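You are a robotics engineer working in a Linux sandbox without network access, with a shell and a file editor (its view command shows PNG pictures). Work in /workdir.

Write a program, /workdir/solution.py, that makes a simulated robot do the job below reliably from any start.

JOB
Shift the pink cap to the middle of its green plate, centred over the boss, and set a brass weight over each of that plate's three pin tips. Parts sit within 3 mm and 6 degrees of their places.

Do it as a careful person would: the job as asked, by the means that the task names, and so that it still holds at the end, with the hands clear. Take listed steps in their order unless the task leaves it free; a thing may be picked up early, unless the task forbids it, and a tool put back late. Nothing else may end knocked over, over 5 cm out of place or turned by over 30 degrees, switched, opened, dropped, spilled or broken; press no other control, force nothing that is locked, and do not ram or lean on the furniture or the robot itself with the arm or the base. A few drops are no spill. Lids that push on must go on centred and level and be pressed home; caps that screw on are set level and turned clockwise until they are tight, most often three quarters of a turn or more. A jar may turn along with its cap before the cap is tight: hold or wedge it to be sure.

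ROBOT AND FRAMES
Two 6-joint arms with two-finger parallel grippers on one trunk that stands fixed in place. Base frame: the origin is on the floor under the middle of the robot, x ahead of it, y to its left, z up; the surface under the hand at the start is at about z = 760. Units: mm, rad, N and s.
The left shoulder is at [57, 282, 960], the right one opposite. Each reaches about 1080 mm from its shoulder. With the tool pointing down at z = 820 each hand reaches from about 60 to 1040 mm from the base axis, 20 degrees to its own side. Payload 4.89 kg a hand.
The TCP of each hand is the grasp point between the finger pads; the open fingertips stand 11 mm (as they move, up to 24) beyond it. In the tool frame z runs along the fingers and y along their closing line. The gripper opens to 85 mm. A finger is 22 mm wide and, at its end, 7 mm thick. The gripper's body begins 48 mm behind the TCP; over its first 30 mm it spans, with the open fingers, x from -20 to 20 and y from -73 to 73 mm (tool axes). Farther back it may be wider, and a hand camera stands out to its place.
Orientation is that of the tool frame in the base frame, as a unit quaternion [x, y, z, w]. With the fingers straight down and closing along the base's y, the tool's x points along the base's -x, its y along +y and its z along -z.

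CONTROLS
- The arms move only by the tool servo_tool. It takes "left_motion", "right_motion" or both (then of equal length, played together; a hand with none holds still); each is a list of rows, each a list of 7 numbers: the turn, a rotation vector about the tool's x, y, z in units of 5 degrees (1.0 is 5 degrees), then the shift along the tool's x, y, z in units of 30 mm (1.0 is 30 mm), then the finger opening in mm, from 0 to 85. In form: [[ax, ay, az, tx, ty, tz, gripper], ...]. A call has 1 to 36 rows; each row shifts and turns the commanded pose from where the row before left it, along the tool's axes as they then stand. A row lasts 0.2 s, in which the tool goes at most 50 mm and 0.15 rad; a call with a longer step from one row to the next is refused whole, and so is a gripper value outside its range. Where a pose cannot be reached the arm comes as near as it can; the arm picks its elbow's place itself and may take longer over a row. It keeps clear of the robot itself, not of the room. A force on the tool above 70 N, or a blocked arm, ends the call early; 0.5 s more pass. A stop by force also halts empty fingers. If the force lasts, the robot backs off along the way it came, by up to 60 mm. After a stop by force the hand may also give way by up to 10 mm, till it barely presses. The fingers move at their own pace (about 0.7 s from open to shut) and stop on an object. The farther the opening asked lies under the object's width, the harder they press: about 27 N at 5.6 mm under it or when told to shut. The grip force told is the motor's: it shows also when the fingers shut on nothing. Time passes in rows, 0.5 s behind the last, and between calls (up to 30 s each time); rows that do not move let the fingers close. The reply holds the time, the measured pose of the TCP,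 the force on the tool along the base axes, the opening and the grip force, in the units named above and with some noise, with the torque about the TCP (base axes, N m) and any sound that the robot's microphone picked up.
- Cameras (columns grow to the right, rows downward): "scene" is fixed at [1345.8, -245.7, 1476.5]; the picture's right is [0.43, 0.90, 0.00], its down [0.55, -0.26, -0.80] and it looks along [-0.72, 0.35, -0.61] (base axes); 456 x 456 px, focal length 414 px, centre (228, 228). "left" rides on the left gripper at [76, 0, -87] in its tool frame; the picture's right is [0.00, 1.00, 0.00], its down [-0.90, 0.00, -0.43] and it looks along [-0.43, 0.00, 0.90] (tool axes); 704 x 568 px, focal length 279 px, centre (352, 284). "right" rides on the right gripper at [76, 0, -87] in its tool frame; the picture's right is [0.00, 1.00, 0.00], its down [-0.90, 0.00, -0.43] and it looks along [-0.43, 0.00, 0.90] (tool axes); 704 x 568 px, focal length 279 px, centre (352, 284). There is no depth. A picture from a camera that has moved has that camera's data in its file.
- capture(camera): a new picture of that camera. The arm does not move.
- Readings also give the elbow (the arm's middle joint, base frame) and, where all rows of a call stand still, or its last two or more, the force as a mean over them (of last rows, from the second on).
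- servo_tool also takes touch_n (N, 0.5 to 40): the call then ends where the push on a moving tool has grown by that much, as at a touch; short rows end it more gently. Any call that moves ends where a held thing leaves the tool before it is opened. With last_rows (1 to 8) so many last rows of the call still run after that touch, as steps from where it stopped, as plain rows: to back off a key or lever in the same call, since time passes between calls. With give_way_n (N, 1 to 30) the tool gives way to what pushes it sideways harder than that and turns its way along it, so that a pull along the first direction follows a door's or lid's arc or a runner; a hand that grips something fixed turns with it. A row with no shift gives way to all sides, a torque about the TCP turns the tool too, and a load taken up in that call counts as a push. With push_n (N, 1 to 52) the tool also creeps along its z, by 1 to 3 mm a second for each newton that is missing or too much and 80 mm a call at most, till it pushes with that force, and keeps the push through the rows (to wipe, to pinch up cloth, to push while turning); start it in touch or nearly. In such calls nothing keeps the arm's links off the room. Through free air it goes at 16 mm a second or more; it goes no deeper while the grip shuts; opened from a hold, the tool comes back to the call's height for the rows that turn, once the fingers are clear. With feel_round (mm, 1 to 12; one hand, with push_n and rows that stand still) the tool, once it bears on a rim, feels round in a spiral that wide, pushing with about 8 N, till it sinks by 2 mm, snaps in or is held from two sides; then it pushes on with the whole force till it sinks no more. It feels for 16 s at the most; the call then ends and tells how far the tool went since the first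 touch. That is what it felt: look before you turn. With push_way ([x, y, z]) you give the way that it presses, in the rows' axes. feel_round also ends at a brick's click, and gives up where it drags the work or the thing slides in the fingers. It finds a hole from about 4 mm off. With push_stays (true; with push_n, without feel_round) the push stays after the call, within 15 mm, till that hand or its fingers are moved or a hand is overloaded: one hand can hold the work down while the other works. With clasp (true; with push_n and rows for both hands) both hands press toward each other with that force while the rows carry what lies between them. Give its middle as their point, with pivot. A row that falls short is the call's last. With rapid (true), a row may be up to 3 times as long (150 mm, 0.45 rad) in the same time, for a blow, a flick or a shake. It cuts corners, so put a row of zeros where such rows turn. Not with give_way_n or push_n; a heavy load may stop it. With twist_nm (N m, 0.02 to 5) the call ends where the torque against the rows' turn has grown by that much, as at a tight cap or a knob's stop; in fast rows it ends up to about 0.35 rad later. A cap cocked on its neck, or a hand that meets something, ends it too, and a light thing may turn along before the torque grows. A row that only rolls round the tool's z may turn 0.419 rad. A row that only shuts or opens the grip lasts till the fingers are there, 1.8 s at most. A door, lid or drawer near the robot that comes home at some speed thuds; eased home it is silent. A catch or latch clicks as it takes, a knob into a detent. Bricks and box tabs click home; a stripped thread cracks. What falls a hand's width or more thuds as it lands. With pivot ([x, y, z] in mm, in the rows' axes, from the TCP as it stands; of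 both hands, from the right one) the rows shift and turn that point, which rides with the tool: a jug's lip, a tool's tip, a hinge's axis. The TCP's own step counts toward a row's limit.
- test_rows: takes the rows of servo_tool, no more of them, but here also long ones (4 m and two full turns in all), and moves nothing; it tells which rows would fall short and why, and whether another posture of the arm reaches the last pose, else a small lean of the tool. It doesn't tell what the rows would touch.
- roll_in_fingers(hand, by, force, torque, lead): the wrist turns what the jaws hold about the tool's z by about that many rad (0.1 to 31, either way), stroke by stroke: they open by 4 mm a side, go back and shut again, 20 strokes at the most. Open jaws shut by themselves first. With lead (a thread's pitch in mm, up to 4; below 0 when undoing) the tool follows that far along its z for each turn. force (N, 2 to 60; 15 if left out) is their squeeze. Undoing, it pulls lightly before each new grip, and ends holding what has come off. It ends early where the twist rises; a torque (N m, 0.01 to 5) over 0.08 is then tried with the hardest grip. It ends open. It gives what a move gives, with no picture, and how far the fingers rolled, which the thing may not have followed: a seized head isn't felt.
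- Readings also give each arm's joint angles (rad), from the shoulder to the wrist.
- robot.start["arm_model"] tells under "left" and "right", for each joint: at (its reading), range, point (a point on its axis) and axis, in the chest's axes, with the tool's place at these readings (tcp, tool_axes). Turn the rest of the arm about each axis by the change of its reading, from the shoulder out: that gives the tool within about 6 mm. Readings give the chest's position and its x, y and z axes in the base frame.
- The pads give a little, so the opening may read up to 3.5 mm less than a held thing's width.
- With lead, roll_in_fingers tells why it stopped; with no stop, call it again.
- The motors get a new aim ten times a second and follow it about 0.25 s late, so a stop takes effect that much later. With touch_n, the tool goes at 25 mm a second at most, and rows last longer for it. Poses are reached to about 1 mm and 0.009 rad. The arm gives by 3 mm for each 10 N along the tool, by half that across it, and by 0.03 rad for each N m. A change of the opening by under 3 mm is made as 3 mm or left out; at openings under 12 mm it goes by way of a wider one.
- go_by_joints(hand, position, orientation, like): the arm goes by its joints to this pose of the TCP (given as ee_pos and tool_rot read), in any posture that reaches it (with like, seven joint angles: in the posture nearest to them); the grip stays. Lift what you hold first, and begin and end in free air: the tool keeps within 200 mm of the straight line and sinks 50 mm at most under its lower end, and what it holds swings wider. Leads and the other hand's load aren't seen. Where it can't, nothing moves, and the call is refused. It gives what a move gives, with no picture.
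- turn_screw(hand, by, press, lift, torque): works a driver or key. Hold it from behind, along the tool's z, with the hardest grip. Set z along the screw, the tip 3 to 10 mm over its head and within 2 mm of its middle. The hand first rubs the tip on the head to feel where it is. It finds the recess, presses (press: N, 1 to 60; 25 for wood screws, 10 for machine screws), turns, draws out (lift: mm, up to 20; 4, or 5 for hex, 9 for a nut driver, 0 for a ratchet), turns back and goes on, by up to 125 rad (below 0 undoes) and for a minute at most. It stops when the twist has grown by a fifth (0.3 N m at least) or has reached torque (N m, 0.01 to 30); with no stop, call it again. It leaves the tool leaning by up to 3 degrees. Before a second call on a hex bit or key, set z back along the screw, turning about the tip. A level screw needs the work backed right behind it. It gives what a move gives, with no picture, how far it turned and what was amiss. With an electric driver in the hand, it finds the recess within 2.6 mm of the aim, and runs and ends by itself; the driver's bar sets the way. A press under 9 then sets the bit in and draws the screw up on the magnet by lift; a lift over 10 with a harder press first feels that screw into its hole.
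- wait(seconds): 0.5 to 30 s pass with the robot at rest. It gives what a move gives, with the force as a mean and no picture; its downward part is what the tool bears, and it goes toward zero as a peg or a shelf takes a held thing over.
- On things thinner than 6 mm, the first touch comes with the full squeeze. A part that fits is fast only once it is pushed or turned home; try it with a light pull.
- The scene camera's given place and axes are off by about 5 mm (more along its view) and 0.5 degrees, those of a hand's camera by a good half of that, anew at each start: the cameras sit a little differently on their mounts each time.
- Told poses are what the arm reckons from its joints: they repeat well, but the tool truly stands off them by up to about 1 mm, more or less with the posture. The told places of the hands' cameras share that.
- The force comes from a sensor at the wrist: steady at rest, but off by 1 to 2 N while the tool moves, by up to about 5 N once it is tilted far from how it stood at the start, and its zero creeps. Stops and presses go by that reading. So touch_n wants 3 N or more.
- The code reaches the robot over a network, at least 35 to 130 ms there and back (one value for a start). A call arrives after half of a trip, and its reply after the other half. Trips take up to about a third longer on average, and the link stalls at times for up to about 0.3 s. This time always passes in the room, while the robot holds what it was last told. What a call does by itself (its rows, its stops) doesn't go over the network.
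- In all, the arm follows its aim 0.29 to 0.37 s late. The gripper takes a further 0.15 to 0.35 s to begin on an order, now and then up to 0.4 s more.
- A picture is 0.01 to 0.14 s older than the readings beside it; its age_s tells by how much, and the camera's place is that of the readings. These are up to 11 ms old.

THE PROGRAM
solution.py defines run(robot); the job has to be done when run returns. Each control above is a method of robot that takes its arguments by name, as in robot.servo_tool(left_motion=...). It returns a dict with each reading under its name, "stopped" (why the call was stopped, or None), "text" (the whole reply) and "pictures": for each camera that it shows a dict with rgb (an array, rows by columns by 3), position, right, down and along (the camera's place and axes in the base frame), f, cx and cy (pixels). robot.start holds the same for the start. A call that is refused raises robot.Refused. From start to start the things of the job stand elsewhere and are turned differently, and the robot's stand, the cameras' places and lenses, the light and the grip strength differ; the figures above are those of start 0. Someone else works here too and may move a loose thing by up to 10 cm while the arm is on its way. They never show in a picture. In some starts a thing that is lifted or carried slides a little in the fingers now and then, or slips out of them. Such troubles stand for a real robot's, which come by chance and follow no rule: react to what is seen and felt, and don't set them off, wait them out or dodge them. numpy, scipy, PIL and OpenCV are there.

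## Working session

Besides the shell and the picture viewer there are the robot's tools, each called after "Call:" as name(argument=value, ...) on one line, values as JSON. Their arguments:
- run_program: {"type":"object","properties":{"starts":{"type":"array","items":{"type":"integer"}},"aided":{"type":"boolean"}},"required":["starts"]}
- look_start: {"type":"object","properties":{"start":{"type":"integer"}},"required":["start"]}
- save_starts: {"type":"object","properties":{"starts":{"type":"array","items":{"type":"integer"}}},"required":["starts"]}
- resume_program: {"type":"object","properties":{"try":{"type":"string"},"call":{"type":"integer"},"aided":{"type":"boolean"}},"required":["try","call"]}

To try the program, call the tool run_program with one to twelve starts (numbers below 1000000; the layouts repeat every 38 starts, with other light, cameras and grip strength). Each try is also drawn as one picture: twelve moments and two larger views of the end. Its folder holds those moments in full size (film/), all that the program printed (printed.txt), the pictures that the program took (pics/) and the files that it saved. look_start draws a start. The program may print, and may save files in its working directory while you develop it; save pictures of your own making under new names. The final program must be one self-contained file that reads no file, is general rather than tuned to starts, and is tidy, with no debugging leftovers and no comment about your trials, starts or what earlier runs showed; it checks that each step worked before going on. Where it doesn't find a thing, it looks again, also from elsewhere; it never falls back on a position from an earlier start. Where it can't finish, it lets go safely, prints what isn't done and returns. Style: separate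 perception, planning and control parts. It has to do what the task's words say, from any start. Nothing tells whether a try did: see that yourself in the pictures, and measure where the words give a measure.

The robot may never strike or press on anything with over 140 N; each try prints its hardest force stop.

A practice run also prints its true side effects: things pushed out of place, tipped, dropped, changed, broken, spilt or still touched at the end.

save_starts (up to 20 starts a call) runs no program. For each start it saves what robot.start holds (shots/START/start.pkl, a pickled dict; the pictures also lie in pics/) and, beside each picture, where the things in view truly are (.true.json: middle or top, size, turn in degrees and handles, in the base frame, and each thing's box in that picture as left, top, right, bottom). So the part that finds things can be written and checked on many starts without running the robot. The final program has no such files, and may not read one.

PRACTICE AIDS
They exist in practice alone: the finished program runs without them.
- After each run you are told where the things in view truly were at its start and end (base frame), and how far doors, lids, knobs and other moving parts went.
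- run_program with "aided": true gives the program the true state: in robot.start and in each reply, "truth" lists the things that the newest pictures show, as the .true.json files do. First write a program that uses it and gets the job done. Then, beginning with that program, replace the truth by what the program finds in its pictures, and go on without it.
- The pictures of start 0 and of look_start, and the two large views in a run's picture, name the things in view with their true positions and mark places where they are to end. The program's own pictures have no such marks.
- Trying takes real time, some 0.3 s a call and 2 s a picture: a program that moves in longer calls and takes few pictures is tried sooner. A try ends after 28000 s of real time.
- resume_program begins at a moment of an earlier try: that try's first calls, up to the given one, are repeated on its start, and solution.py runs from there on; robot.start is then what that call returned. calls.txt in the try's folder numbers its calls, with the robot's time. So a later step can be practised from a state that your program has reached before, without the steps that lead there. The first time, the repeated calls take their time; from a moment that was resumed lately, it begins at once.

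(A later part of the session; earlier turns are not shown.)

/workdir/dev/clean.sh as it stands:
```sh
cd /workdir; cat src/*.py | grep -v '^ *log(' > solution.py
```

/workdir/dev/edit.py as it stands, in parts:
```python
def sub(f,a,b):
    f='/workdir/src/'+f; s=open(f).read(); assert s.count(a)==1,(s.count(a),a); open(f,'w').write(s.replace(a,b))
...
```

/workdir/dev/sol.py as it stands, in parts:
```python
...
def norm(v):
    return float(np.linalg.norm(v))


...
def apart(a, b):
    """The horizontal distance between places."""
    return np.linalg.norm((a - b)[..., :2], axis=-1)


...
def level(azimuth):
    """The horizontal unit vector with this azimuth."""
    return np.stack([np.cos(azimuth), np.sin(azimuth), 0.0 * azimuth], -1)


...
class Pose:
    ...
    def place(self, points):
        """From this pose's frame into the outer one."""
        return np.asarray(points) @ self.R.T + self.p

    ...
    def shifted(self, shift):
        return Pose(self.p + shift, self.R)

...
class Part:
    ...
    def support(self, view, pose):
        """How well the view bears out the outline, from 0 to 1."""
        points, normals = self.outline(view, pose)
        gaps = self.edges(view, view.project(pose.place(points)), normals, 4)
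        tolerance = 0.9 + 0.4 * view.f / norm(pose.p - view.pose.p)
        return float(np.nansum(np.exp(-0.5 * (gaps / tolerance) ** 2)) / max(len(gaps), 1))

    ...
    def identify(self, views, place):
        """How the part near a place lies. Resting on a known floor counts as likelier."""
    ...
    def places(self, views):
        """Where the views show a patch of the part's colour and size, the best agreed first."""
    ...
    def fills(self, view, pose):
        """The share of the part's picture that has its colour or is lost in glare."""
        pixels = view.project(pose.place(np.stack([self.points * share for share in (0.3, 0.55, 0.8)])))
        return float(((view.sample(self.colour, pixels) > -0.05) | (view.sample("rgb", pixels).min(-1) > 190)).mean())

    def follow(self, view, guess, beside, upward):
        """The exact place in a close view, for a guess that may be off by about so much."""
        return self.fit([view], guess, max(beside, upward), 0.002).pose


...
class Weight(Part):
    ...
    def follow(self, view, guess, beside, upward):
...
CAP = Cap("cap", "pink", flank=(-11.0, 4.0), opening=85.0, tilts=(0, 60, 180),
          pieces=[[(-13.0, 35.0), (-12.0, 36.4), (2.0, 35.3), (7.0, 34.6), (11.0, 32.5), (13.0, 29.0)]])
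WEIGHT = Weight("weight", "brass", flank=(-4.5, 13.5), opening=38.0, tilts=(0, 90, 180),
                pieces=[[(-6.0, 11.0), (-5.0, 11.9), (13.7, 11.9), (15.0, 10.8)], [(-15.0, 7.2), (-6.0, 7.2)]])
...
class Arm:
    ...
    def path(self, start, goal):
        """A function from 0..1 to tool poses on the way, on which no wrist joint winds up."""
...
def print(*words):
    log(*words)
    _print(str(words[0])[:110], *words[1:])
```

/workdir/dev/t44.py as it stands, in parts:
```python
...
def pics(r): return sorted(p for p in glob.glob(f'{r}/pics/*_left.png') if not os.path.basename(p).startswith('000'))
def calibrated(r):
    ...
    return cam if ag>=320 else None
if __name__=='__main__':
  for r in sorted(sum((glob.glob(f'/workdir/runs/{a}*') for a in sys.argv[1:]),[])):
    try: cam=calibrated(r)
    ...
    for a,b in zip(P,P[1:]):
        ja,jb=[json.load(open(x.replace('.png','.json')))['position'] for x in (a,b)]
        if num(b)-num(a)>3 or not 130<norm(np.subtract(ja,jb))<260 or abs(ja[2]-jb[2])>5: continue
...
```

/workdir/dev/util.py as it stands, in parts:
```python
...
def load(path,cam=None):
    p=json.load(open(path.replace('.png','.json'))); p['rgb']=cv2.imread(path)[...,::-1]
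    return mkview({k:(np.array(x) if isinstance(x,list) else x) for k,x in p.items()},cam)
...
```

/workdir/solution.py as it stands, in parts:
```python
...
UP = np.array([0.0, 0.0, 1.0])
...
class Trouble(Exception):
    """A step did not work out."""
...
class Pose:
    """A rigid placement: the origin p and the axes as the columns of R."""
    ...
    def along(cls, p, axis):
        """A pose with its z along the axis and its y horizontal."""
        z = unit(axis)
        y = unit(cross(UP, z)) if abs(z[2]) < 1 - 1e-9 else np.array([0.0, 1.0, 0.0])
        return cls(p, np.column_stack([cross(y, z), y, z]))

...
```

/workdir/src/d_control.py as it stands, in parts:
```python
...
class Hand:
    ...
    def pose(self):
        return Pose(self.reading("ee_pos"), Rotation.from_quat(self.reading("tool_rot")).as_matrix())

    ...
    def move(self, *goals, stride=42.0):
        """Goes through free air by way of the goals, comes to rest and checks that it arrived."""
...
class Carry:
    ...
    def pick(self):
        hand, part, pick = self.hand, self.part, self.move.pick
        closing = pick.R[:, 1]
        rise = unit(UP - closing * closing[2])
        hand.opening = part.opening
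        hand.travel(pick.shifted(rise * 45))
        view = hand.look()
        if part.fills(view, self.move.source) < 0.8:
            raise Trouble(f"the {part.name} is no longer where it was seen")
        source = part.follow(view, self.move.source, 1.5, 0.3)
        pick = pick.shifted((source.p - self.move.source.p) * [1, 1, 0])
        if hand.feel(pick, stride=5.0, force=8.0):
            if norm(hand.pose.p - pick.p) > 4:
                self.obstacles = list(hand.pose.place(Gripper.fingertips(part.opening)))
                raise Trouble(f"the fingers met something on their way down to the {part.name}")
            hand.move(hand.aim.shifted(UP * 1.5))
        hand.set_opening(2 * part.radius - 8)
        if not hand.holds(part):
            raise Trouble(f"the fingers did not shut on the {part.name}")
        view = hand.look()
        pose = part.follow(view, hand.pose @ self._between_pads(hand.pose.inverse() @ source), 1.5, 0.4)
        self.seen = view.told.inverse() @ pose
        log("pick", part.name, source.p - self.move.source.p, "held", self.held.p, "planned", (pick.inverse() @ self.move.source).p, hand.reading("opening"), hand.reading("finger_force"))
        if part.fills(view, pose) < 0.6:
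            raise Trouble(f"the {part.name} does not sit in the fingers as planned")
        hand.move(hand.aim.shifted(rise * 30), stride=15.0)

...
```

```bash
cd /workdir && nproc && cat > dev/t51.py <<'E'
from t44 import *
from multiprocessing import Pool
def one(r):
    out=[]
    try: cam=calibrated(r)
    except Exception: cam=None
    if not cam: return out
    P=pics(r)[5:]; num=lambda p:int(os.path.basename(p)[:3])
    s0=json.load(open(f'{r}/pics/000_left.json'))
    mount=None
    rng=np.random.default_rng(1)
    def told(p):
        j=json.load(open(p.replace('.png','.json'))); return np.array(j['position']),np.array(j['along'])
    for i in range(2,len(P)-1):
        (a,da),(b,db)=told(P[i]),told(P[i+1])
        if num(P[i+1])-num(P[i])>4 or not 38<norm(a-b)<50 or norm(da-db)>0.05 or b[2]>a[2]: continue
        hv,gv=load(P[i],cam),load(P[i+1],cam)
        tcp=gv.told.place(np.array([[0,0,0.]]))[0]+gv.told.R@np.array([0,0.9*76-0.43*87,0.43*76+0.9*87])
        best=None
        for j in range(i-1,max(i-8,0),-1):
            (c,dc),(d,dd)=told(P[j]),told(P[j-1])
            if abs(c[2]-d[2])<25 and 100<norm(c-d)<270:
                vs=[load(P[j-1],cam),load(P[j],cam)]
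                for part in CAP,WEIGHT:
                    for pl in part.places(vs):
                        if apart(pl,tcp)<25:
                            s=part.identify(vs,pl)
                            if s.score>0.66 and (not best or s.score>best[1].score): best=(part,s)
                if best: break
        if not best: continue
        part,s=best; src=s.pose
        f=part.follow(hv,src,1.5,0.3); g=part.follow(gv,f,1.5,0.4)
        neg=[]
        for dist in 5,8,12,20,35:
            for k in range(2):
                w=src.shifted(level(rng.uniform(0,7))*dist); fw=part.follow(hv,w,1.5,0.3)
                neg.append((dist,part.fills(hv,w),part.support(hv,fw),apart(fw.p,f.p)))
        out.append((os.path.basename(r),num(P[i]),part.name,part.fills(hv,src),part.support(hv,f),part.fills(gv,g),part.support(gv,g),neg))
    return out
if __name__=='__main__':
    R=sorted(sum((glob.glob(f'/workdir/runs/{a}*') for a in ('031','032','039','042')),[]))
    with Pool(os.cpu_count()) as p: res=sum(p.map(one,R,1),[])
    pickle.dump(res,open('/tmp/t51.pkl','wb')); print(len(res))
E
cd dev && time OMP_NUM_THREADS=1 timeout 560 python t51.py
```

```text
2
247
real	2m59.482s
user	5m42.419s
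sys	0m7.915s
```

```bash
cd /workdir/dev && cat > t52.py <<'E'
import pickle,numpy as np
np.set_printoptions(precision=2,suppress=True,linewidth=200)
R=pickle.load(open('/tmp/t51.pkl','rb'))
for name in 'cap','weight':
    r=[x for x in R if x[2]==name]; a=np.array([x[3:7] for x in r]); print(name,len(r))
    for k,l in enumerate(('hover fills','hover support','grip fills','grip support')):
        o=np.argsort(a[:,k])[:8]; print(' ',l,a[o,k],'median',np.median(a[:,k]).round(2))
        if 'fills' in l: print('     support there',a[o,k+1],[(r[i][0][4:],r[i][1]) for i in o[:4]])
    n=np.array([y for x in r for y in x[7]])
    for d in 5,8,12,20,35:
        m=n[n[:,0]==d]; bad=m[:,3]>3
        print('  shift',d,'n',len(m),'wrong>3mm',bad.sum(),'accepted wrong: by fills',(bad&(m[:,1]>=.8)).sum(),'by support>.6',(bad&(m[:,2]>.6)).sum(),'max support wrong',m[bad,2].max().round(2) if bad.any() else None, 'max err accepted',m[m[:,1]>=.8,3].max().round(1) if (m[:,1]>=.8).any() else None)
E
python t52.py
```

```text
cap 73
  hover fills [0.89 0.96 0.96 0.97 0.97 0.98 0.98 0.98] median 1.0
     support there [0.84 0.87 0.85 0.89 0.92 0.92 0.79 0.81] [('start416', 153), ('start405', 22), ('start406', 77), ('start383', 22)]
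  hover support [0.6  0.65 0.67 0.7  0.7  0.7  0.7  0.71] median 0.81
  grip fills [0.9  0.91 0.92 0.92 0.93 0.94 0.94 0.95] median 1.0
     support there [0.58 0.66 0.59 0.72 0.7  0.76 0.75 0.63] [('start406', 52), ('start395', 25), ('start417', 53), ('start406', 77)]
  grip support [0.35 0.46 0.54 0.54 0.55 0.56 0.57 0.58] median 0.66
  shift 5 n 146 wrong>3mm 0 accepted wrong: by fills 0 by support>.6 0 max support wrong None max err accepted 2.1
  shift 8 n 146 wrong>3mm 0 accepted wrong: by fills 0 by support>.6 0 max support wrong None max err accepted 2.1
  shift 12 n 146 wrong>3mm 6 accepted wrong: by fills 6 by support>.6 0 max support wrong 0.53 max err accepted 12.5
  shift 20 n 146 wrong>3mm 142 accepted wrong: by fills 123 by support>.6 1 max support wrong 0.68 max err accepted 23.5
  shift 35 n 146 wrong>3mm 146 accepted wrong: by fills 13 by support>.6 0 max support wrong 0.32 max err accepted 38.0
weight 174
  hover fills [0.92 0.95 0.96 0.98 0.98 0.98 0.98 0.98] median 1.0
     support there [0.37 0.69 0.66 0.52 0.64 0.57 0.63 0.65] [('start394', 166), ('start389', 139), ('start389', 165), ('start397', 81)]
  hover support [0.37 0.52 0.54 0.57 0.59 0.6  0.6  0.6 ] median 0.84
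  grip fills [0.88 0.98 0.98 0.98 0.99 0.99 0.99 0.99] median 1.0
     support there [0.22 0.54 0.28 0.4  0.49 0.82 0.55 0.55] [('start394', 166), ('start409', 61), ('start419', 130), ('start419', 116)]
  grip support [0.22 0.28 0.39 0.4  0.41 0.41 0.41 0.43] median 0.64
  shift 5 n 348 wrong>3mm 3 accepted wrong: by fills 2 by support>.6 0 max support wrong 0.3 max err accepted 5.1
  shift 8 n 348 wrong>3mm 251 accepted wrong: by fills 115 by support>.6 1 max support wrong 0.62 max err accepted 11.4
  shift 12 n 348 wrong>3mm 348 accepted wrong: by fills 33 by support>.6 0 max support wrong 0.2 max err accepted 14.3
  shift 20 n 348 wrong>3mm 348 accepted wrong: by fills 6 by support>.6 0 max support wrong 0.17 max err accepted 22.6
  shift 35 n 348 wrong>3mm 348 accepted wrong: by fills 11 by support>.6 0 max support wrong 0.09 max err accepted 37.7
```

```bash
cd /workdir && python - <<'E'
import sys; sys.path.insert(0,'dev')
from edit import sub
sub('src/d_control.py','''        if part.fills(view, self.move.source) < 0.8:
            raise Trouble(f"the {part.name} is no longer where it was seen")
        source = part.follow(view, self.move.source, 1.5, 0.3)
''','''        source = part.follow(view, self.move.source, 1.5, 0.3)
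        if part.fills(view, self.move.source) < 0.8 and part.support(view, source) < 0.6:  # glare may hide its colour
            raise Trouble(f"the {part.name} is no longer where it was seen")
''')
sub('src/d_control.py','''        if part.fills(view, pose) < 0.6:
''','''        if part.fills(view, pose) < 0.6 and part.support(view, pose) < 0.5:
''')
E
sh dev/clean.sh; cp solution.py dev/clean_v10.py; diff dev/clean_v9.py solution.py; awk 'length>120' solution.py | wc -l; python -m pyflakes solution.py 2>&1 | head; grep -n "log(\"" solution.py | head
```

```text
0
python3.13: No module named pyflakesTraceback (most recent call last):
  File "<stdin>", line 3, in <module>
  File "/workdir/dev/edit.py", line 2, in sub
    f='/workdir/src/'+f; s=open(f).read(); assert s.count(a)==1,(s.count(a),a); open(f,'w').write(s.replace(a,b))
                           ~~~~^^^
FileNotFoundError: [Errno 2] No such file or directory: '/workdir/src/src/d_control.py'
```

Call:
run_program(starts=[416])

```text
start 416: the program ran to its end; ended at 426 s after 165 calls; force stops 0; side effects: none; picture: runs/043_start416/film.png
truly, at the start (base frame, mm): pink cap middle [797.0, 42.0, 773.0], turned -1.0 degrees; brass weight middle [499.0, -102.0, 775.0], turned 113.0 degrees; brass weight middle [421.0, -58.0, 775.0], turned 108.0 degrees; brass weight middle [403.0, 24.0, 775.0], turned -86.0 degrees; batch card middle [565.0, 235.0, 760.0], its own corners [[507.0, 165.0, 760.0], [612.0, 158.0, 760.0], [623.0, 305.0, 760.0], [518.0, 312.0, 760.0]], 100% lying open; ink pad middle [565.0, 395.0, 768.0], turned -90.0 degrees; sponge middle [560.0, -320.0, 776.0]; hex key middle [550.0, 65.0, 762.0], turned -65.0 degrees; rubber stamp middle [585.0, 510.0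, 799.0], turned -85.0 degrees; blank left-hand green plate middle [773.0, -111.0, 767.0], turned -88.0 degrees
truly, at the end (base frame, mm): pink cap middle [882.0, 224.0, 815.0], turned 150.0 degrees; brass weight middle [767.0, 132.0, 817.0], turned 141.0 degrees; brass weight middle [979.0, 131.0, 817.0], turned 138.0 degrees; brass weight middle [978.0, 249.0, 817.0], turned -56.0 degrees; scrap tin middle [535.0, -685.0, 785.0], turned -90.0 degrees; mixing stick middle [633.0, -700.0, 831.0], turned -90.0 degrees; rubber stamp middle [585.0, 510.0, 799.0], turned -85.0 degrees; sample cup middle [610.0, -510.0, 793.0], turned -90.0 degrees; sample cup middle [650.0, -595.0, 793.0], turned -90.0 degrees; stick pot middle [650.0, -700.0, 797.0], turned -90.0 degrees; ink pad middle [565.0, 395.0, 768.0], turned -90.0 degrees
truly, parts that move: short fixture drawer slides from 0 (shut) to 420 (open) mm: 0 at the start, 0 to 0.3 on the way, 0.2 at the end; bench scale tare button slides from 0 (shut) to 2 (open) mm: -0 at the start, -0 to -0 on the way, -0 at the end
Trouble: the cap is no longer where it was seen.
Done: the cap and the three weights are in place.
```

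```bash
cd /workdir && python - <<'E'
import sys; sys.path.insert(0,'dev')
from edit import sub
sub('d_control.py','''        if part.fills(view, self.move.source) < 0.8:
            raise Trouble(f"the {part.name} is no longer where it was seen")
        source = part.follow(view, self.move.source, 1.5, 0.3)
''','''        source = part.follow(view, self.move.source, 1.5, 0.3)
        if part.fills(view, self.move.source) < 0.8 and part.support(view, source) < 0.6:  # glare may hide its colour
            raise Trouble(f"the {part.name} is no longer where it was seen")
''')
sub('d_control.py','''        if part.fills(view, pose) < 0.6:
''','''        if part.fills(view, pose) < 0.6 and part.support(view, pose) < 0.5:
''')
E
sh dev/clean.sh; cp solution.py dev/clean_v10.py; diff dev/clean_v9.py solution.py; awk 'length>120' solution.py | wc -l; grep -n "log(\"" solution.py | head; sh dev/build.sh
cat > dev/t53.py <<'E'
# follow() now runs before the presence check, so it has to cope with a part that is not there at all
from t44 import *
import warnings; warnings.simplefilter('error')
r='/workdir/runs/042_start416'; cam=calibrated(r); rng=np.random.default_rng(0); worst={}
for p in pics(r)[5:40]:
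    v=load(p,cam)
    for part in CAP,WEIGHT:
        for k in range(4):
            at=v.pose.place(np.array([[rng.uniform(-20,20),rng.uniform(0,40),rng.uniform(140,170)]]))[0]
            src=Pose.along(at,[UP,-UP,level(k),level(2*k)][k])
            f=part.follow(v,src,1.5,0.3)
            if part.fills(v,src)<0.3: worst[part.name]=max(worst.get(part.name,0),part.support(v,f))
print('highest support with no part there',worst)
E
cd dev && python t53.py
```

```text
1060,1061d1059
<         if part.fills(view, self.move.source) < 0.8:
<             raise Trouble(f"the {part.name} is no longer where it was seen")
1062a1061,1062
>         if part.fills(view, self.move.source) < 0.8 and part.support(view, source) < 0.6:  # glare may hide its colour
>             raise Trouble(f"the {part.name} is no longer where it was seen")
1075c1075
<         if part.fills(view, pose) < 0.6:
---
>         if part.fills(view, pose) < 0.6 and part.support(view, pose) < 0.5:
0
highest support with no part there {'cap': 0.07906881629002743, 'weight': 0}Exception ignored in: <_io.FileIO name='/workdir/runs/042_start416/pics/004_left.json' mode='rb' closefd=True>
Traceback (most recent call last):
  File "/workdir/dev/util.py", line 16, in load
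    p=json.load(open(path.replace('.png','.json'))); p['rgb']=cv2.imread(path)[...,::-1]
ResourceWarning: unclosed file <_io.TextIOWrapper name='/workdir/runs/042_start416/pics/004_left.json' mode='r' encoding='UTF-8'>
Exception ignored in: <_io.FileIO name='/workdir/runs/042_start416/pics/006_left.json' mode='rb' closefd=True>
Traceback (most recent call last):
  File "/workdir/dev/util.py", line 16, in load
    p=json.load(open(path.replace('.png','.json'))); p['rgb']=cv2.imread(path)[...,::-1]
ResourceWarning: unclosed file <_io.TextIOWrapper name='/workdir/runs/042_start416/pics/006_left.json' mode='r' encoding='UTF-8'>
Exception ignored in: <_io.FileIO name='/workdir/runs/042_start416/pics/009_left.json' mode='rb' closefd=True>
Traceback (most recent call last):
  File "/workdir/dev/util.py", line 16, in load
    p=json.load(open(path.replace('.png','.json'))); p['rgb']=cv2.imread(path)[...,::-1]
ResourceWarning: unclosed file <_io.TextIOWrapper name='/workdir/runs/042_start416/pics/009_left.json' mode='r' encoding='UTF-8'>
Exception ignored in: <_io.FileIO name='/workdir/runs/042_start416/pics/011_left.json' mode='rb' closefd=True>
Traceback (most recent call last):
  File "/workdir/dev/util.py", line 16, in load
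    p=json.load(open(path.replace('.png','.json'))); p['rgb']=cv2.imread(path)[...,::-1]
ResourceWarning: unclosed file <_io.TextIOWrapper name='/workdir/runs/042_start416/pics/011_left.json' mode='r' encoding='UTF-8'>
Exception ignored in: <_io.FileIO name='/workdir/runs/042_start416/pics/014_left.json' mode='rb' closefd=True>
Traceback (most recent call last):
  File "/workdir/dev/util.py", line 16, in load
    p=json.load(open(path.replace('.png','.json'))); p['rgb']=cv2.imread(path)[...,::-1]
ResourceWarning: unclosed file <_io.TextIOWrapper name='/workdir/runs/042_start416/pics/014_left.json' mode='r' encoding='UTF-8'>
Exception ignored in: <_io.FileIO name='/workdir/runs/042_start416/pics/017_left.json' mode='rb' closefd=True>
Traceback (most recent call last):
  File "/workdir/dev/util.py", line 16, in load
    p=json.load(open(path.replace('.png','.json'))); p['rgb']=cv2.imread(path)[...,::-1]
ResourceWarning: unclosed file <_io.TextIOWrapper name='/workdir/runs/042_start416/pics/017_left.json' mode='r' encoding='UTF-8'>
Exception ignored in: <_io.FileIO name='/workdir/runs/042_start416/pics/019_left.json' mode='rb' closefd=True>
Traceback (most recent call last):
  File "/workdir/dev/util.py", line 16, in load
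    p=json.load(open(path.replace('.png','.json'))); p['rgb']=cv2.imread(path)[...,::-1]
ResourceWarning: unclosed file <_io.TextIOWrapper name='/workdir/runs/042_start416/pics/019_left.json' mode='r' encoding='UTF-8'>
Exception ignored in: <_io.FileIO name='/workdir/runs/042_start416/pics/022_left.json' mode='rb' closefd=True>
Traceback (most recent call last):
  File "/workdir/dev/util.py", line 16, in load
    p=json.load(open(path.replace('.png','.json'))); p['rgb']=cv2.imread(path)[...,::-1]
ResourceWarning: unclosed file <_io.TextIOWrapper name='/workdir/runs/042_start416/pics/022_left.json' mode='r' encoding='UTF-8'>
Exception ignored in: <_io.FileIO name='/workdir/runs/042_start416/pics/025_left.json' mode='rb' closefd=True>
Traceback (most recent call last):
  File "/workdir/dev/util.py", line 16, in load
    p=json.load(open(path.replace('.png','.json'))); p['rgb']=cv2.imread(path)[...,::-1]
ResourceWarning: unclosed file <_io.TextIOWrapper name='/workdir/runs/042_start416/pics/025_left.json' mode='r' encoding='UTF-8'>
Exception ignored in: <_io.FileIO name='/workdir/runs/042_start416/pics/030_left.json' mode='rb' closefd=True>
Traceback (most recent call last):
  File "/workdir/dev/util.py", line 16, in load
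    p=json.load(open(path.replace('.png','.json'))); p['rgb']=cv2.imread(path)[...,::-1]
ResourceWarning: unclosed file <_io.TextIOWrapper name='/workdir/runs/042_start416/pics/030_left.json' mode='r' encoding='UTF-8'>
Exception ignored in: <_io.FileIO name='/workdir/runs/042_start416/pics/032_left.json' mode='rb' closefd=True>
Traceback (most recent call last):
  File "/workdir/dev/util.py", line 16, in load
    p=json.load(open(path.replace('.png','.json'))); p['rgb']=cv2.imread(path)[...,::-1]
ResourceWarning: unclosed file <_io.TextIOWrapper name='/workdir/runs/042_start416/pics/032_left.json' mode='r' encoding='UTF-8'>
Exception ignored in: <_io.FileIO name='/workdir/runs/042_start416/pics/035_left.json' mode='rb' closefd=True>
Traceback (most recent call last):
  File "/workdir/dev/util.py", line 16, in load
    p=json.load(open(path.replace('.png','.json'))); p['rgb']=cv2.imread(path)[...,::-1]
ResourceWarning: unclosed file <_io.TextIOWrapper name='/workdir/runs/042_start416/pics/035_left.json' mode='r' encoding='UTF-8'>
Exception ignored in: <_io.FileIO name='/workdir/runs/042_start416/pics/038_left.json' mode='rb' closefd=True>
Traceback (most recent call last):
  File "/workdir/dev/util.py", line 16, in load
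    p=json.load(open(path.replace('.png','.json'))); p['rgb']=cv2.imread(path)[...,::-1]
ResourceWarning: unclosed file <_io.TextIOWrapper name='/workdir/runs/042_start416/pics/038_left.json' mode='r' encoding='UTF-8'>
Exception ignored in: <_io.FileIO name='/workdir/runs/042_start416/pics/043_left.json' mode='rb' closefd=True>
Traceback (most recent call last):
  File "/workdir/dev/util.py", line 16, in load
    p=json.load(open(path.replace('.png','.json'))); p['rgb']=cv2.imread(path)[...,::-1]
ResourceWarning: unclosed file <_io.TextIOWrapper name='/workdir/runs/042_start416/pics/043_left.json' mode='r' encoding='UTF-8'>
Exception ignored in: <_io.FileIO name='/workdir/runs/042_start416/pics/045_left.json' mode='rb' closefd=True>
Traceback (most recent call last):
  File "/workdir/dev/util.py", line 16, in load
    p=json.load(open(path.replace('.png','.json'))); p['rgb']=cv2.imread(path)[...,::-1]
ResourceWarning: unclosed file <_io.TextIOWrapper name='/workdir/runs/042_start416/pics/045_left.json' mode='r' encoding='UTF-8'>
Exception ignored in: <_io.FileIO name='/workdir/runs/042_start416/pics/048_left.json' mode='rb' closefd=True>
Traceback (most recent call last):
  File "/workdir/dev/util.py", line 16, in load
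    p=json.load(open(path.replace('.png','.json'))); p['rgb']=cv2.imread(path)[...,::-1]
ResourceWarning: unclosed file <_io.TextIOWrapper name='/workdir/runs/042_start416/pics/048_left.json' mode='r' encoding='UTF-8'>
Exception ignored in: <_io.FileIO name='/workdir/runs/042_start416/pics/051_left.json' mode='rb' closefd=True>
Traceback (most recent call last):
  File "/workdir/dev/util.py", line 16, in load
    p=json.load(open(path.replace('.png','.json'))); p['rgb']=cv2.imread(path)[...,::-1]
ResourceWarning: unclosed file <_io.TextIOWrapper name='/workdir/runs/042_start416/pics/051_left.json' mode='r' encoding='UTF-8'>
Exception ignored in: <_io.FileIO name='/workdir/runs/042_start416/pics/056_left.json' mode='rb' closefd=True>
Traceback (most recent call last):
  File "/workdir/dev/util.py", line 16, in load
    p=json.load(open(path.replace('.png','.json'))); p['rgb']=cv2.imread(path)[...,::-1]
ResourceWarning: unclosed file <_io.TextIOWrapper name='/workdir/runs/042_start416/pics/056_left.json' mode='r' encoding='UTF-8'>
Exception ignored in: <_io.FileIO name='/workdir/runs/042_start416/pics/058_left.json' mode='rb' closefd=True>
Traceback (most recent call last):
  File "/workdir/dev/util.py", line 16, in load
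    p=json.load(open(path.replace('.png','.json'))); p['rgb']=cv2.imread(path)[...,::-1]
ResourceWarning: unclosed file <_io.TextIOWrapper name='/workdir/runs/042_start416/pics/058_left.json' mode='r' encoding='UTF-8'>
Exception ignored in: <_io.FileIO name='/workdir/runs/042_start416/pics/061_left.json' mode='rb' closefd=True>
Traceback (most recent call last):
  File "/workdir/dev/util.py", line 16, in load
    p=json.load(open(path.replace('.png','.json'))); p['rgb']=cv2.imread(path)[...,::-1]
ResourceWarning: unclosed file <_io.TextIOWrapper name='/workdir/runs/042_start416/pics/061_left.json' mode='r' encoding='UTF-8'>
Exception ignored in: <_io.FileIO name='/workdir/runs/042_start416/pics/064_left.json' mode='rb' closefd=True>
Traceback (most recent call last):
  File "/workdir/dev/util.py", line 16, in load
    p=json.load(open(path.replace('.png','.json'))); p['rgb']=cv2.imread(path)[...,::-1]
ResourceWarning: unclosed file <_io.TextIOWrapper name='/workdir/runs/042_start416/pics/064_left.json' mode='r' encoding='UTF-8'>
Exception ignored in: <_io.FileIO name='/workdir/runs/042_start416/pics/069_left.json' mode='rb' closefd=True>
Traceback (most recent call last):
  File "/workdir/dev/util.py", line 16, in load
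    p=json.load(open(path.replace('.png','.json'))); p['rgb']=cv2.imread(path)[...,::-1]
ResourceWarning: unclosed file <_io.TextIOWrapper name='/workdir/runs/042_start416/pics/069_left.json' mode='r' encoding='UTF-8'>
Exception ignored in: <_io.FileIO name='/workdir/runs/042_start416/pics/071_left.json' mode='rb' closefd=True>
Traceback (most recent call last):
  File "/workdir/dev/util.py", line 16, in load
    p=json.load(open(path.replace('.png','.json'))); p['rgb']=cv2.imread(path)[...,::-1]
ResourceWarning: unclosed file <_io.TextIOWrapper name='/workdir/runs/042_start416/pics/071_left.json' mode='r' encoding='UTF-8'>
Exception ignored in: <_io.FileIO name='/workdir/runs/042_start416/pics/073_left.json' mode='rb' closefd=True>
Traceback (most recent call last):
  File "/workdir/dev/util.py", line 16, in load
    p=json.load(open(path.replace('.png','.json'))); p['rgb']=cv2.imread(path)[...,::-1]
ResourceWarning: unclosed file <_io.TextIOWrapper name='/workdir/runs/042_start416/pics/073_left.json' mode='r' encoding='UTF-8'>
Exception ignored in: <_io.FileIO name='/workdir/runs/042_start416/pics/076_left.json' mode='rb' closefd=True>
Traceback (most recent call last):
  File "/workdir/dev/util.py", line 16, in load
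    p=json.load(open(path.replace('.png','.json'))); p['rgb']=cv2.imread(path)[...,::-1]
ResourceWarning: unclosed file <_io.TextIOWrapper name='/workdir/runs/042_start416/pics/076_left.json' mode='r' encoding='UTF-8'>
Exception ignored in: <_io.FileIO name='/workdir/runs/042_start416/pics/080_left.json' mode='rb' closefd=True>
Traceback (most recent call last):
  File "/workdir/dev/util.py", line 16, in load
    p=json.load(open(path.replace('.png','.json'))); p['rgb']=cv2.imread(path)[...,::-1]
ResourceWarning: unclosed file <_io.TextIOWrapper name='/workdir/runs/042_start416/pics/080_left.json' mode='r' encoding='UTF-8'>
Exception ignored in: <_io.FileIO name='/workdir/runs/042_start416/pics/083_left.json' mode='rb' closefd=True>
Traceback (most recent call last):
  File "/workdir/dev/util.py", line 16, in load
    p=json.load(open(path.replace('.png','.json'))); p['rgb']=cv2.imread(path)[...,::-1]
ResourceWarning: unclosed file <_io.TextIOWrapper name='/workdir/runs/042_start416/pics/083_left.json' mode='r' encoding='UTF-8'>
Exception ignored in: <_io.FileIO name='/workdir/runs/042_start416/pics/085_left.json' mode='rb' closefd=True>
Traceback (most recent call last):
  File "/workdir/dev/util.py", line 16, in load
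    p=json.load(open(path.replace('.png','.json'))); p['rgb']=cv2.imread(path)[...,::-1]
ResourceWarning: unclosed file <_io.TextIOWrapper name='/workdir/runs/042_start416/pics/085_left.json' mode='r' encoding='UTF-8'>
Exception ignored in: <_io.FileIO name='/workdir/runs/042_start416/pics/088_left.json' mode='rb' closefd=True>
Traceback (most recent call last):
  File "/workdir/dev/util.py", line 16, in load
    p=json.load(open(path.replace('.png','.json'))); p['rgb']=cv2.imread(path)[...,::-1]
ResourceWarning: unclosed file <_io.TextIOWrapper name='/workdir/runs/042_start416/pics/088_left.json' mode='r' encoding='UTF-8'>
Exception ignored in: <_io.FileIO name='/workdir/runs/042_start416/pics/092_left.json' mode='rb' closefd=True>
Traceback (most recent call last):
  File "/workdir/dev/util.py", line 16, in load
    p=json.load(open(path.replace('.png','.json'))); p['rgb']=cv2.imread(path)[...,::-1]
ResourceWarning: unclosed file <_io.TextIOWrapper name='/workdir/runs/042_start416/pics/092_left.json' mode='r' encoding='UTF-8'>
Exception ignored in: <_io.FileIO name='/workdir/runs/042_start416/pics/094_left.json' mode='rb' closefd=True>
Traceback (most recent call last):
  File "/workdir/dev/util.py", line 16, in load
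    p=json.load(open(path.replace('.png','.json'))); p['rgb']=cv2.imread(path)[...,::-1]
ResourceWarning: unclosed file <_io.TextIOWrapper name='/workdir/runs/042_start416/pics/094_left.json' mode='r' encoding='UTF-8'>
Exception ignored in: <_io.FileIO name='/workdir/runs/042_start416/pics/097_left.json' mode='rb' closefd=True>
Traceback (most recent call last):
  File "/workdir/dev/util.py", line 16, in load
    p=json.load(open(path.replace('.png','.json'))); p['rgb']=cv2.imread(path)[...,::-1]
ResourceWarning: unclosed file <_io.TextIOWrapper name='/workdir/runs/042_start416/pics/097_left.json' mode='r' encoding='UTF-8'>
Exception ignored in: <_io.FileIO name='/workdir/runs/042_start416/pics/100_left.json' mode='rb' closefd=True>
Traceback (most recent call last):
  File "/workdir/dev/util.py", line 16, in load
    p=json.load(open(path.replace('.png','.json'))); p['rgb']=cv2.imread(path)[...,::-1]
ResourceWarning: unclosed file <_io.TextIOWrapper name='/workdir/runs/042_start416/pics/100_left.json' mode='r' encoding='UTF-8'>
Exception ignored in: <_io.FileIO name='/workdir/runs/042_start416/pics/103_left.json' mode='rb' closefd=True>
Traceback (most recent call last):
  File "/workdir/dev/util.py", line 16, in load
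    p=json.load(open(path.replace('.png','.json'))); p['rgb']=cv2.imread(path)[...,::-1]
ResourceWarning: unclosed file <_io.TextIOWrapper name='/workdir/runs/042_start416/pics/103_left.json' mode='r' encoding='UTF-8'>
Exception ignored in: <_io.FileIO name='/workdir/runs/042_start416/pics/110_left.json' mode='rb' closefd=True>
Traceback (most recent call last):
  File "/workdir/dev/util.py", line 16, in load
    p=json.load(open(path.replace('.png','.json'))); p['rgb']=cv2.imread(path)[...,::-1]
ResourceWarning: unclosed file <_io.TextIOWrapper name='/workdir/runs/042_start416/pics/110_left.json' mode='r' encoding='UTF-8'>
Exception ignored in: <_io.FileIO name='/workdir/runs/042_start416/pics/116_left.json' mode='rb' closefd=True>
Traceback (most recent call last):
  File "/workdir/dev/util.py", line 16, in load
    p=json.load(open(path.replace('.png','.json'))); p['rgb']=cv2.imread(path)[...,::-1]
ResourceWarning: unclosed file <_io.TextIOWrapper name='/workdir/runs/042_start416/pics/116_left.json' mode='r' encoding='UTF-8'>
Exception ignored in: <_io.FileIO name='/workdir/runs/042_start416/pics/119_left.json' mode='rb' closefd=True>
Traceback (most recent call last):
  File "/workdir/dev/util.py", line 16, in load
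    p=json.load(open(path.replace('.png','.json'))); p['rgb']=cv2.imread(path)[...,::-1]
ResourceWarning: unclosed file <_io.TextIOWrapper name='/workdir/runs/042_start416/pics/119_left.json' mode='r' encoding='UTF-8'>
Exception ignored in: <_io.FileIO name='/workdir/runs/042_start416/pics/121_left.json' mode='rb' closefd=True>
Traceback (most recent call last):
  File "/workdir/dev/util.py", line 16, in load
    p=json.load(open(path.replace('.png','.json'))); p['rgb']=cv2.imread(path)[...,::-1]
ResourceWarning: unclosed file <_io.TextIOWrapper name='/workdir/runs/042_start416/pics/121_left.json' mode='r' encoding='UTF-8'>
Exception ignored in: <_io.FileIO name='/workdir/runs/042_start416/pics/123_left.json' mode='rb' closefd=True>
Traceback (most recent call last):
  File "/workdir/dev/util.py", line 16, in load
    p=json.load(open(path.replace('.png','.json'))); p['rgb']=cv2.imread(path)[...,::-1]
ResourceWarning: unclosed file <_io.TextIOWrapper name='/workdir/runs/042_start416/pics/123_left.json' mode='r' encoding='UTF-8'>
Exception ignored in: <_io.FileIO name='/workdir/runs/042_start416/pics/126_left.json' mode='rb' closefd=True>
Traceback (most recent call last):
  File "/workdir/dev/util.py", line 16, in load
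    p=json.load(open(path.replace('.png','.json'))); p['rgb']=cv2.imread(path)[...,::-1]
ResourceWarning: unclosed file <_io.TextIOWrapper name='/workdir/runs/042_start416/pics/126_left.json' mode='r' encoding='UTF-8'>
```

Call:
run_program(starts=[416])

```text
start 416: the program ran to its end; ended at 373 s after 151 calls; force stops 0; side effects: none; picture: runs/044_start416/film.png
truly, at the start (base frame, mm): pink cap middle [797.0, 42.0, 773.0], turned -1.0 degrees; brass weight middle [499.0, -102.0, 775.0], turned 113.0 degrees; brass weight middle [421.0, -58.0, 775.0], turned 108.0 degrees; brass weight middle [403.0, 24.0, 775.0], turned -86.0 degrees; batch card middle [565.0, 235.0, 760.0], its own corners [[507.0, 165.0, 760.0], [612.0, 158.0, 760.0], [623.0, 305.0, 760.0], [518.0, 312.0, 760.0]], 100% lying open; ink pad middle [565.0, 395.0, 768.0], turned -90.0 degrees; sponge middle [560.0, -320.0, 776.0]; hex key middle [550.0, 65.0, 762.0], turned -65.0 degrees; rubber stamp middle [585.0, 510.0, 799.0], turned -85.0 degrees; blank left-hand green plate middle [773.0, -111.0, 767.0], turned -88.0 degrees
truly, at the end (base frame, mm): pink cap middle [881.0, 225.0, 815.0], turned -167.0 degrees; brass weight middle [768.0, 131.0, 817.0], turned 141.0 degrees; brass weight middle [978.0, 131.0, 817.0], turned 137.0 degrees; brass weight middle [979.0, 248.0, 817.0], turned -55.0 degrees; scrap tin middle [535.0, -685.0, 785.0], turned -90.0 degrees; mixing stick middle [633.0, -700.0, 831.0], turned -90.0 degrees; rubber stamp middle [585.0, 510.0, 799.0], turned -85.0 degrees; sample cup middle [610.0, -510.0, 793.0], turned -90.0 degrees; sample cup middle [650.0, -595.0, 793.0], turned -90.0 degrees; stick pot middle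 [650.0, -700.0, 797.0], turned -90.0 degrees; ink pad middle [565.0, 395.0, 768.0], turned -90.0 degrees
truly, parts that move: short fixture drawer slides from 0 (shut) to 420 (open) mm: 0 at the start, 0 to 0.2 on the way, 0.2 at the end; bench scale tare button slides from 0 (shut) to 2 (open) mm: -0 at the start, -0 to -0 on the way, -0 at the end
Done: the cap and the three weights are in place.
```

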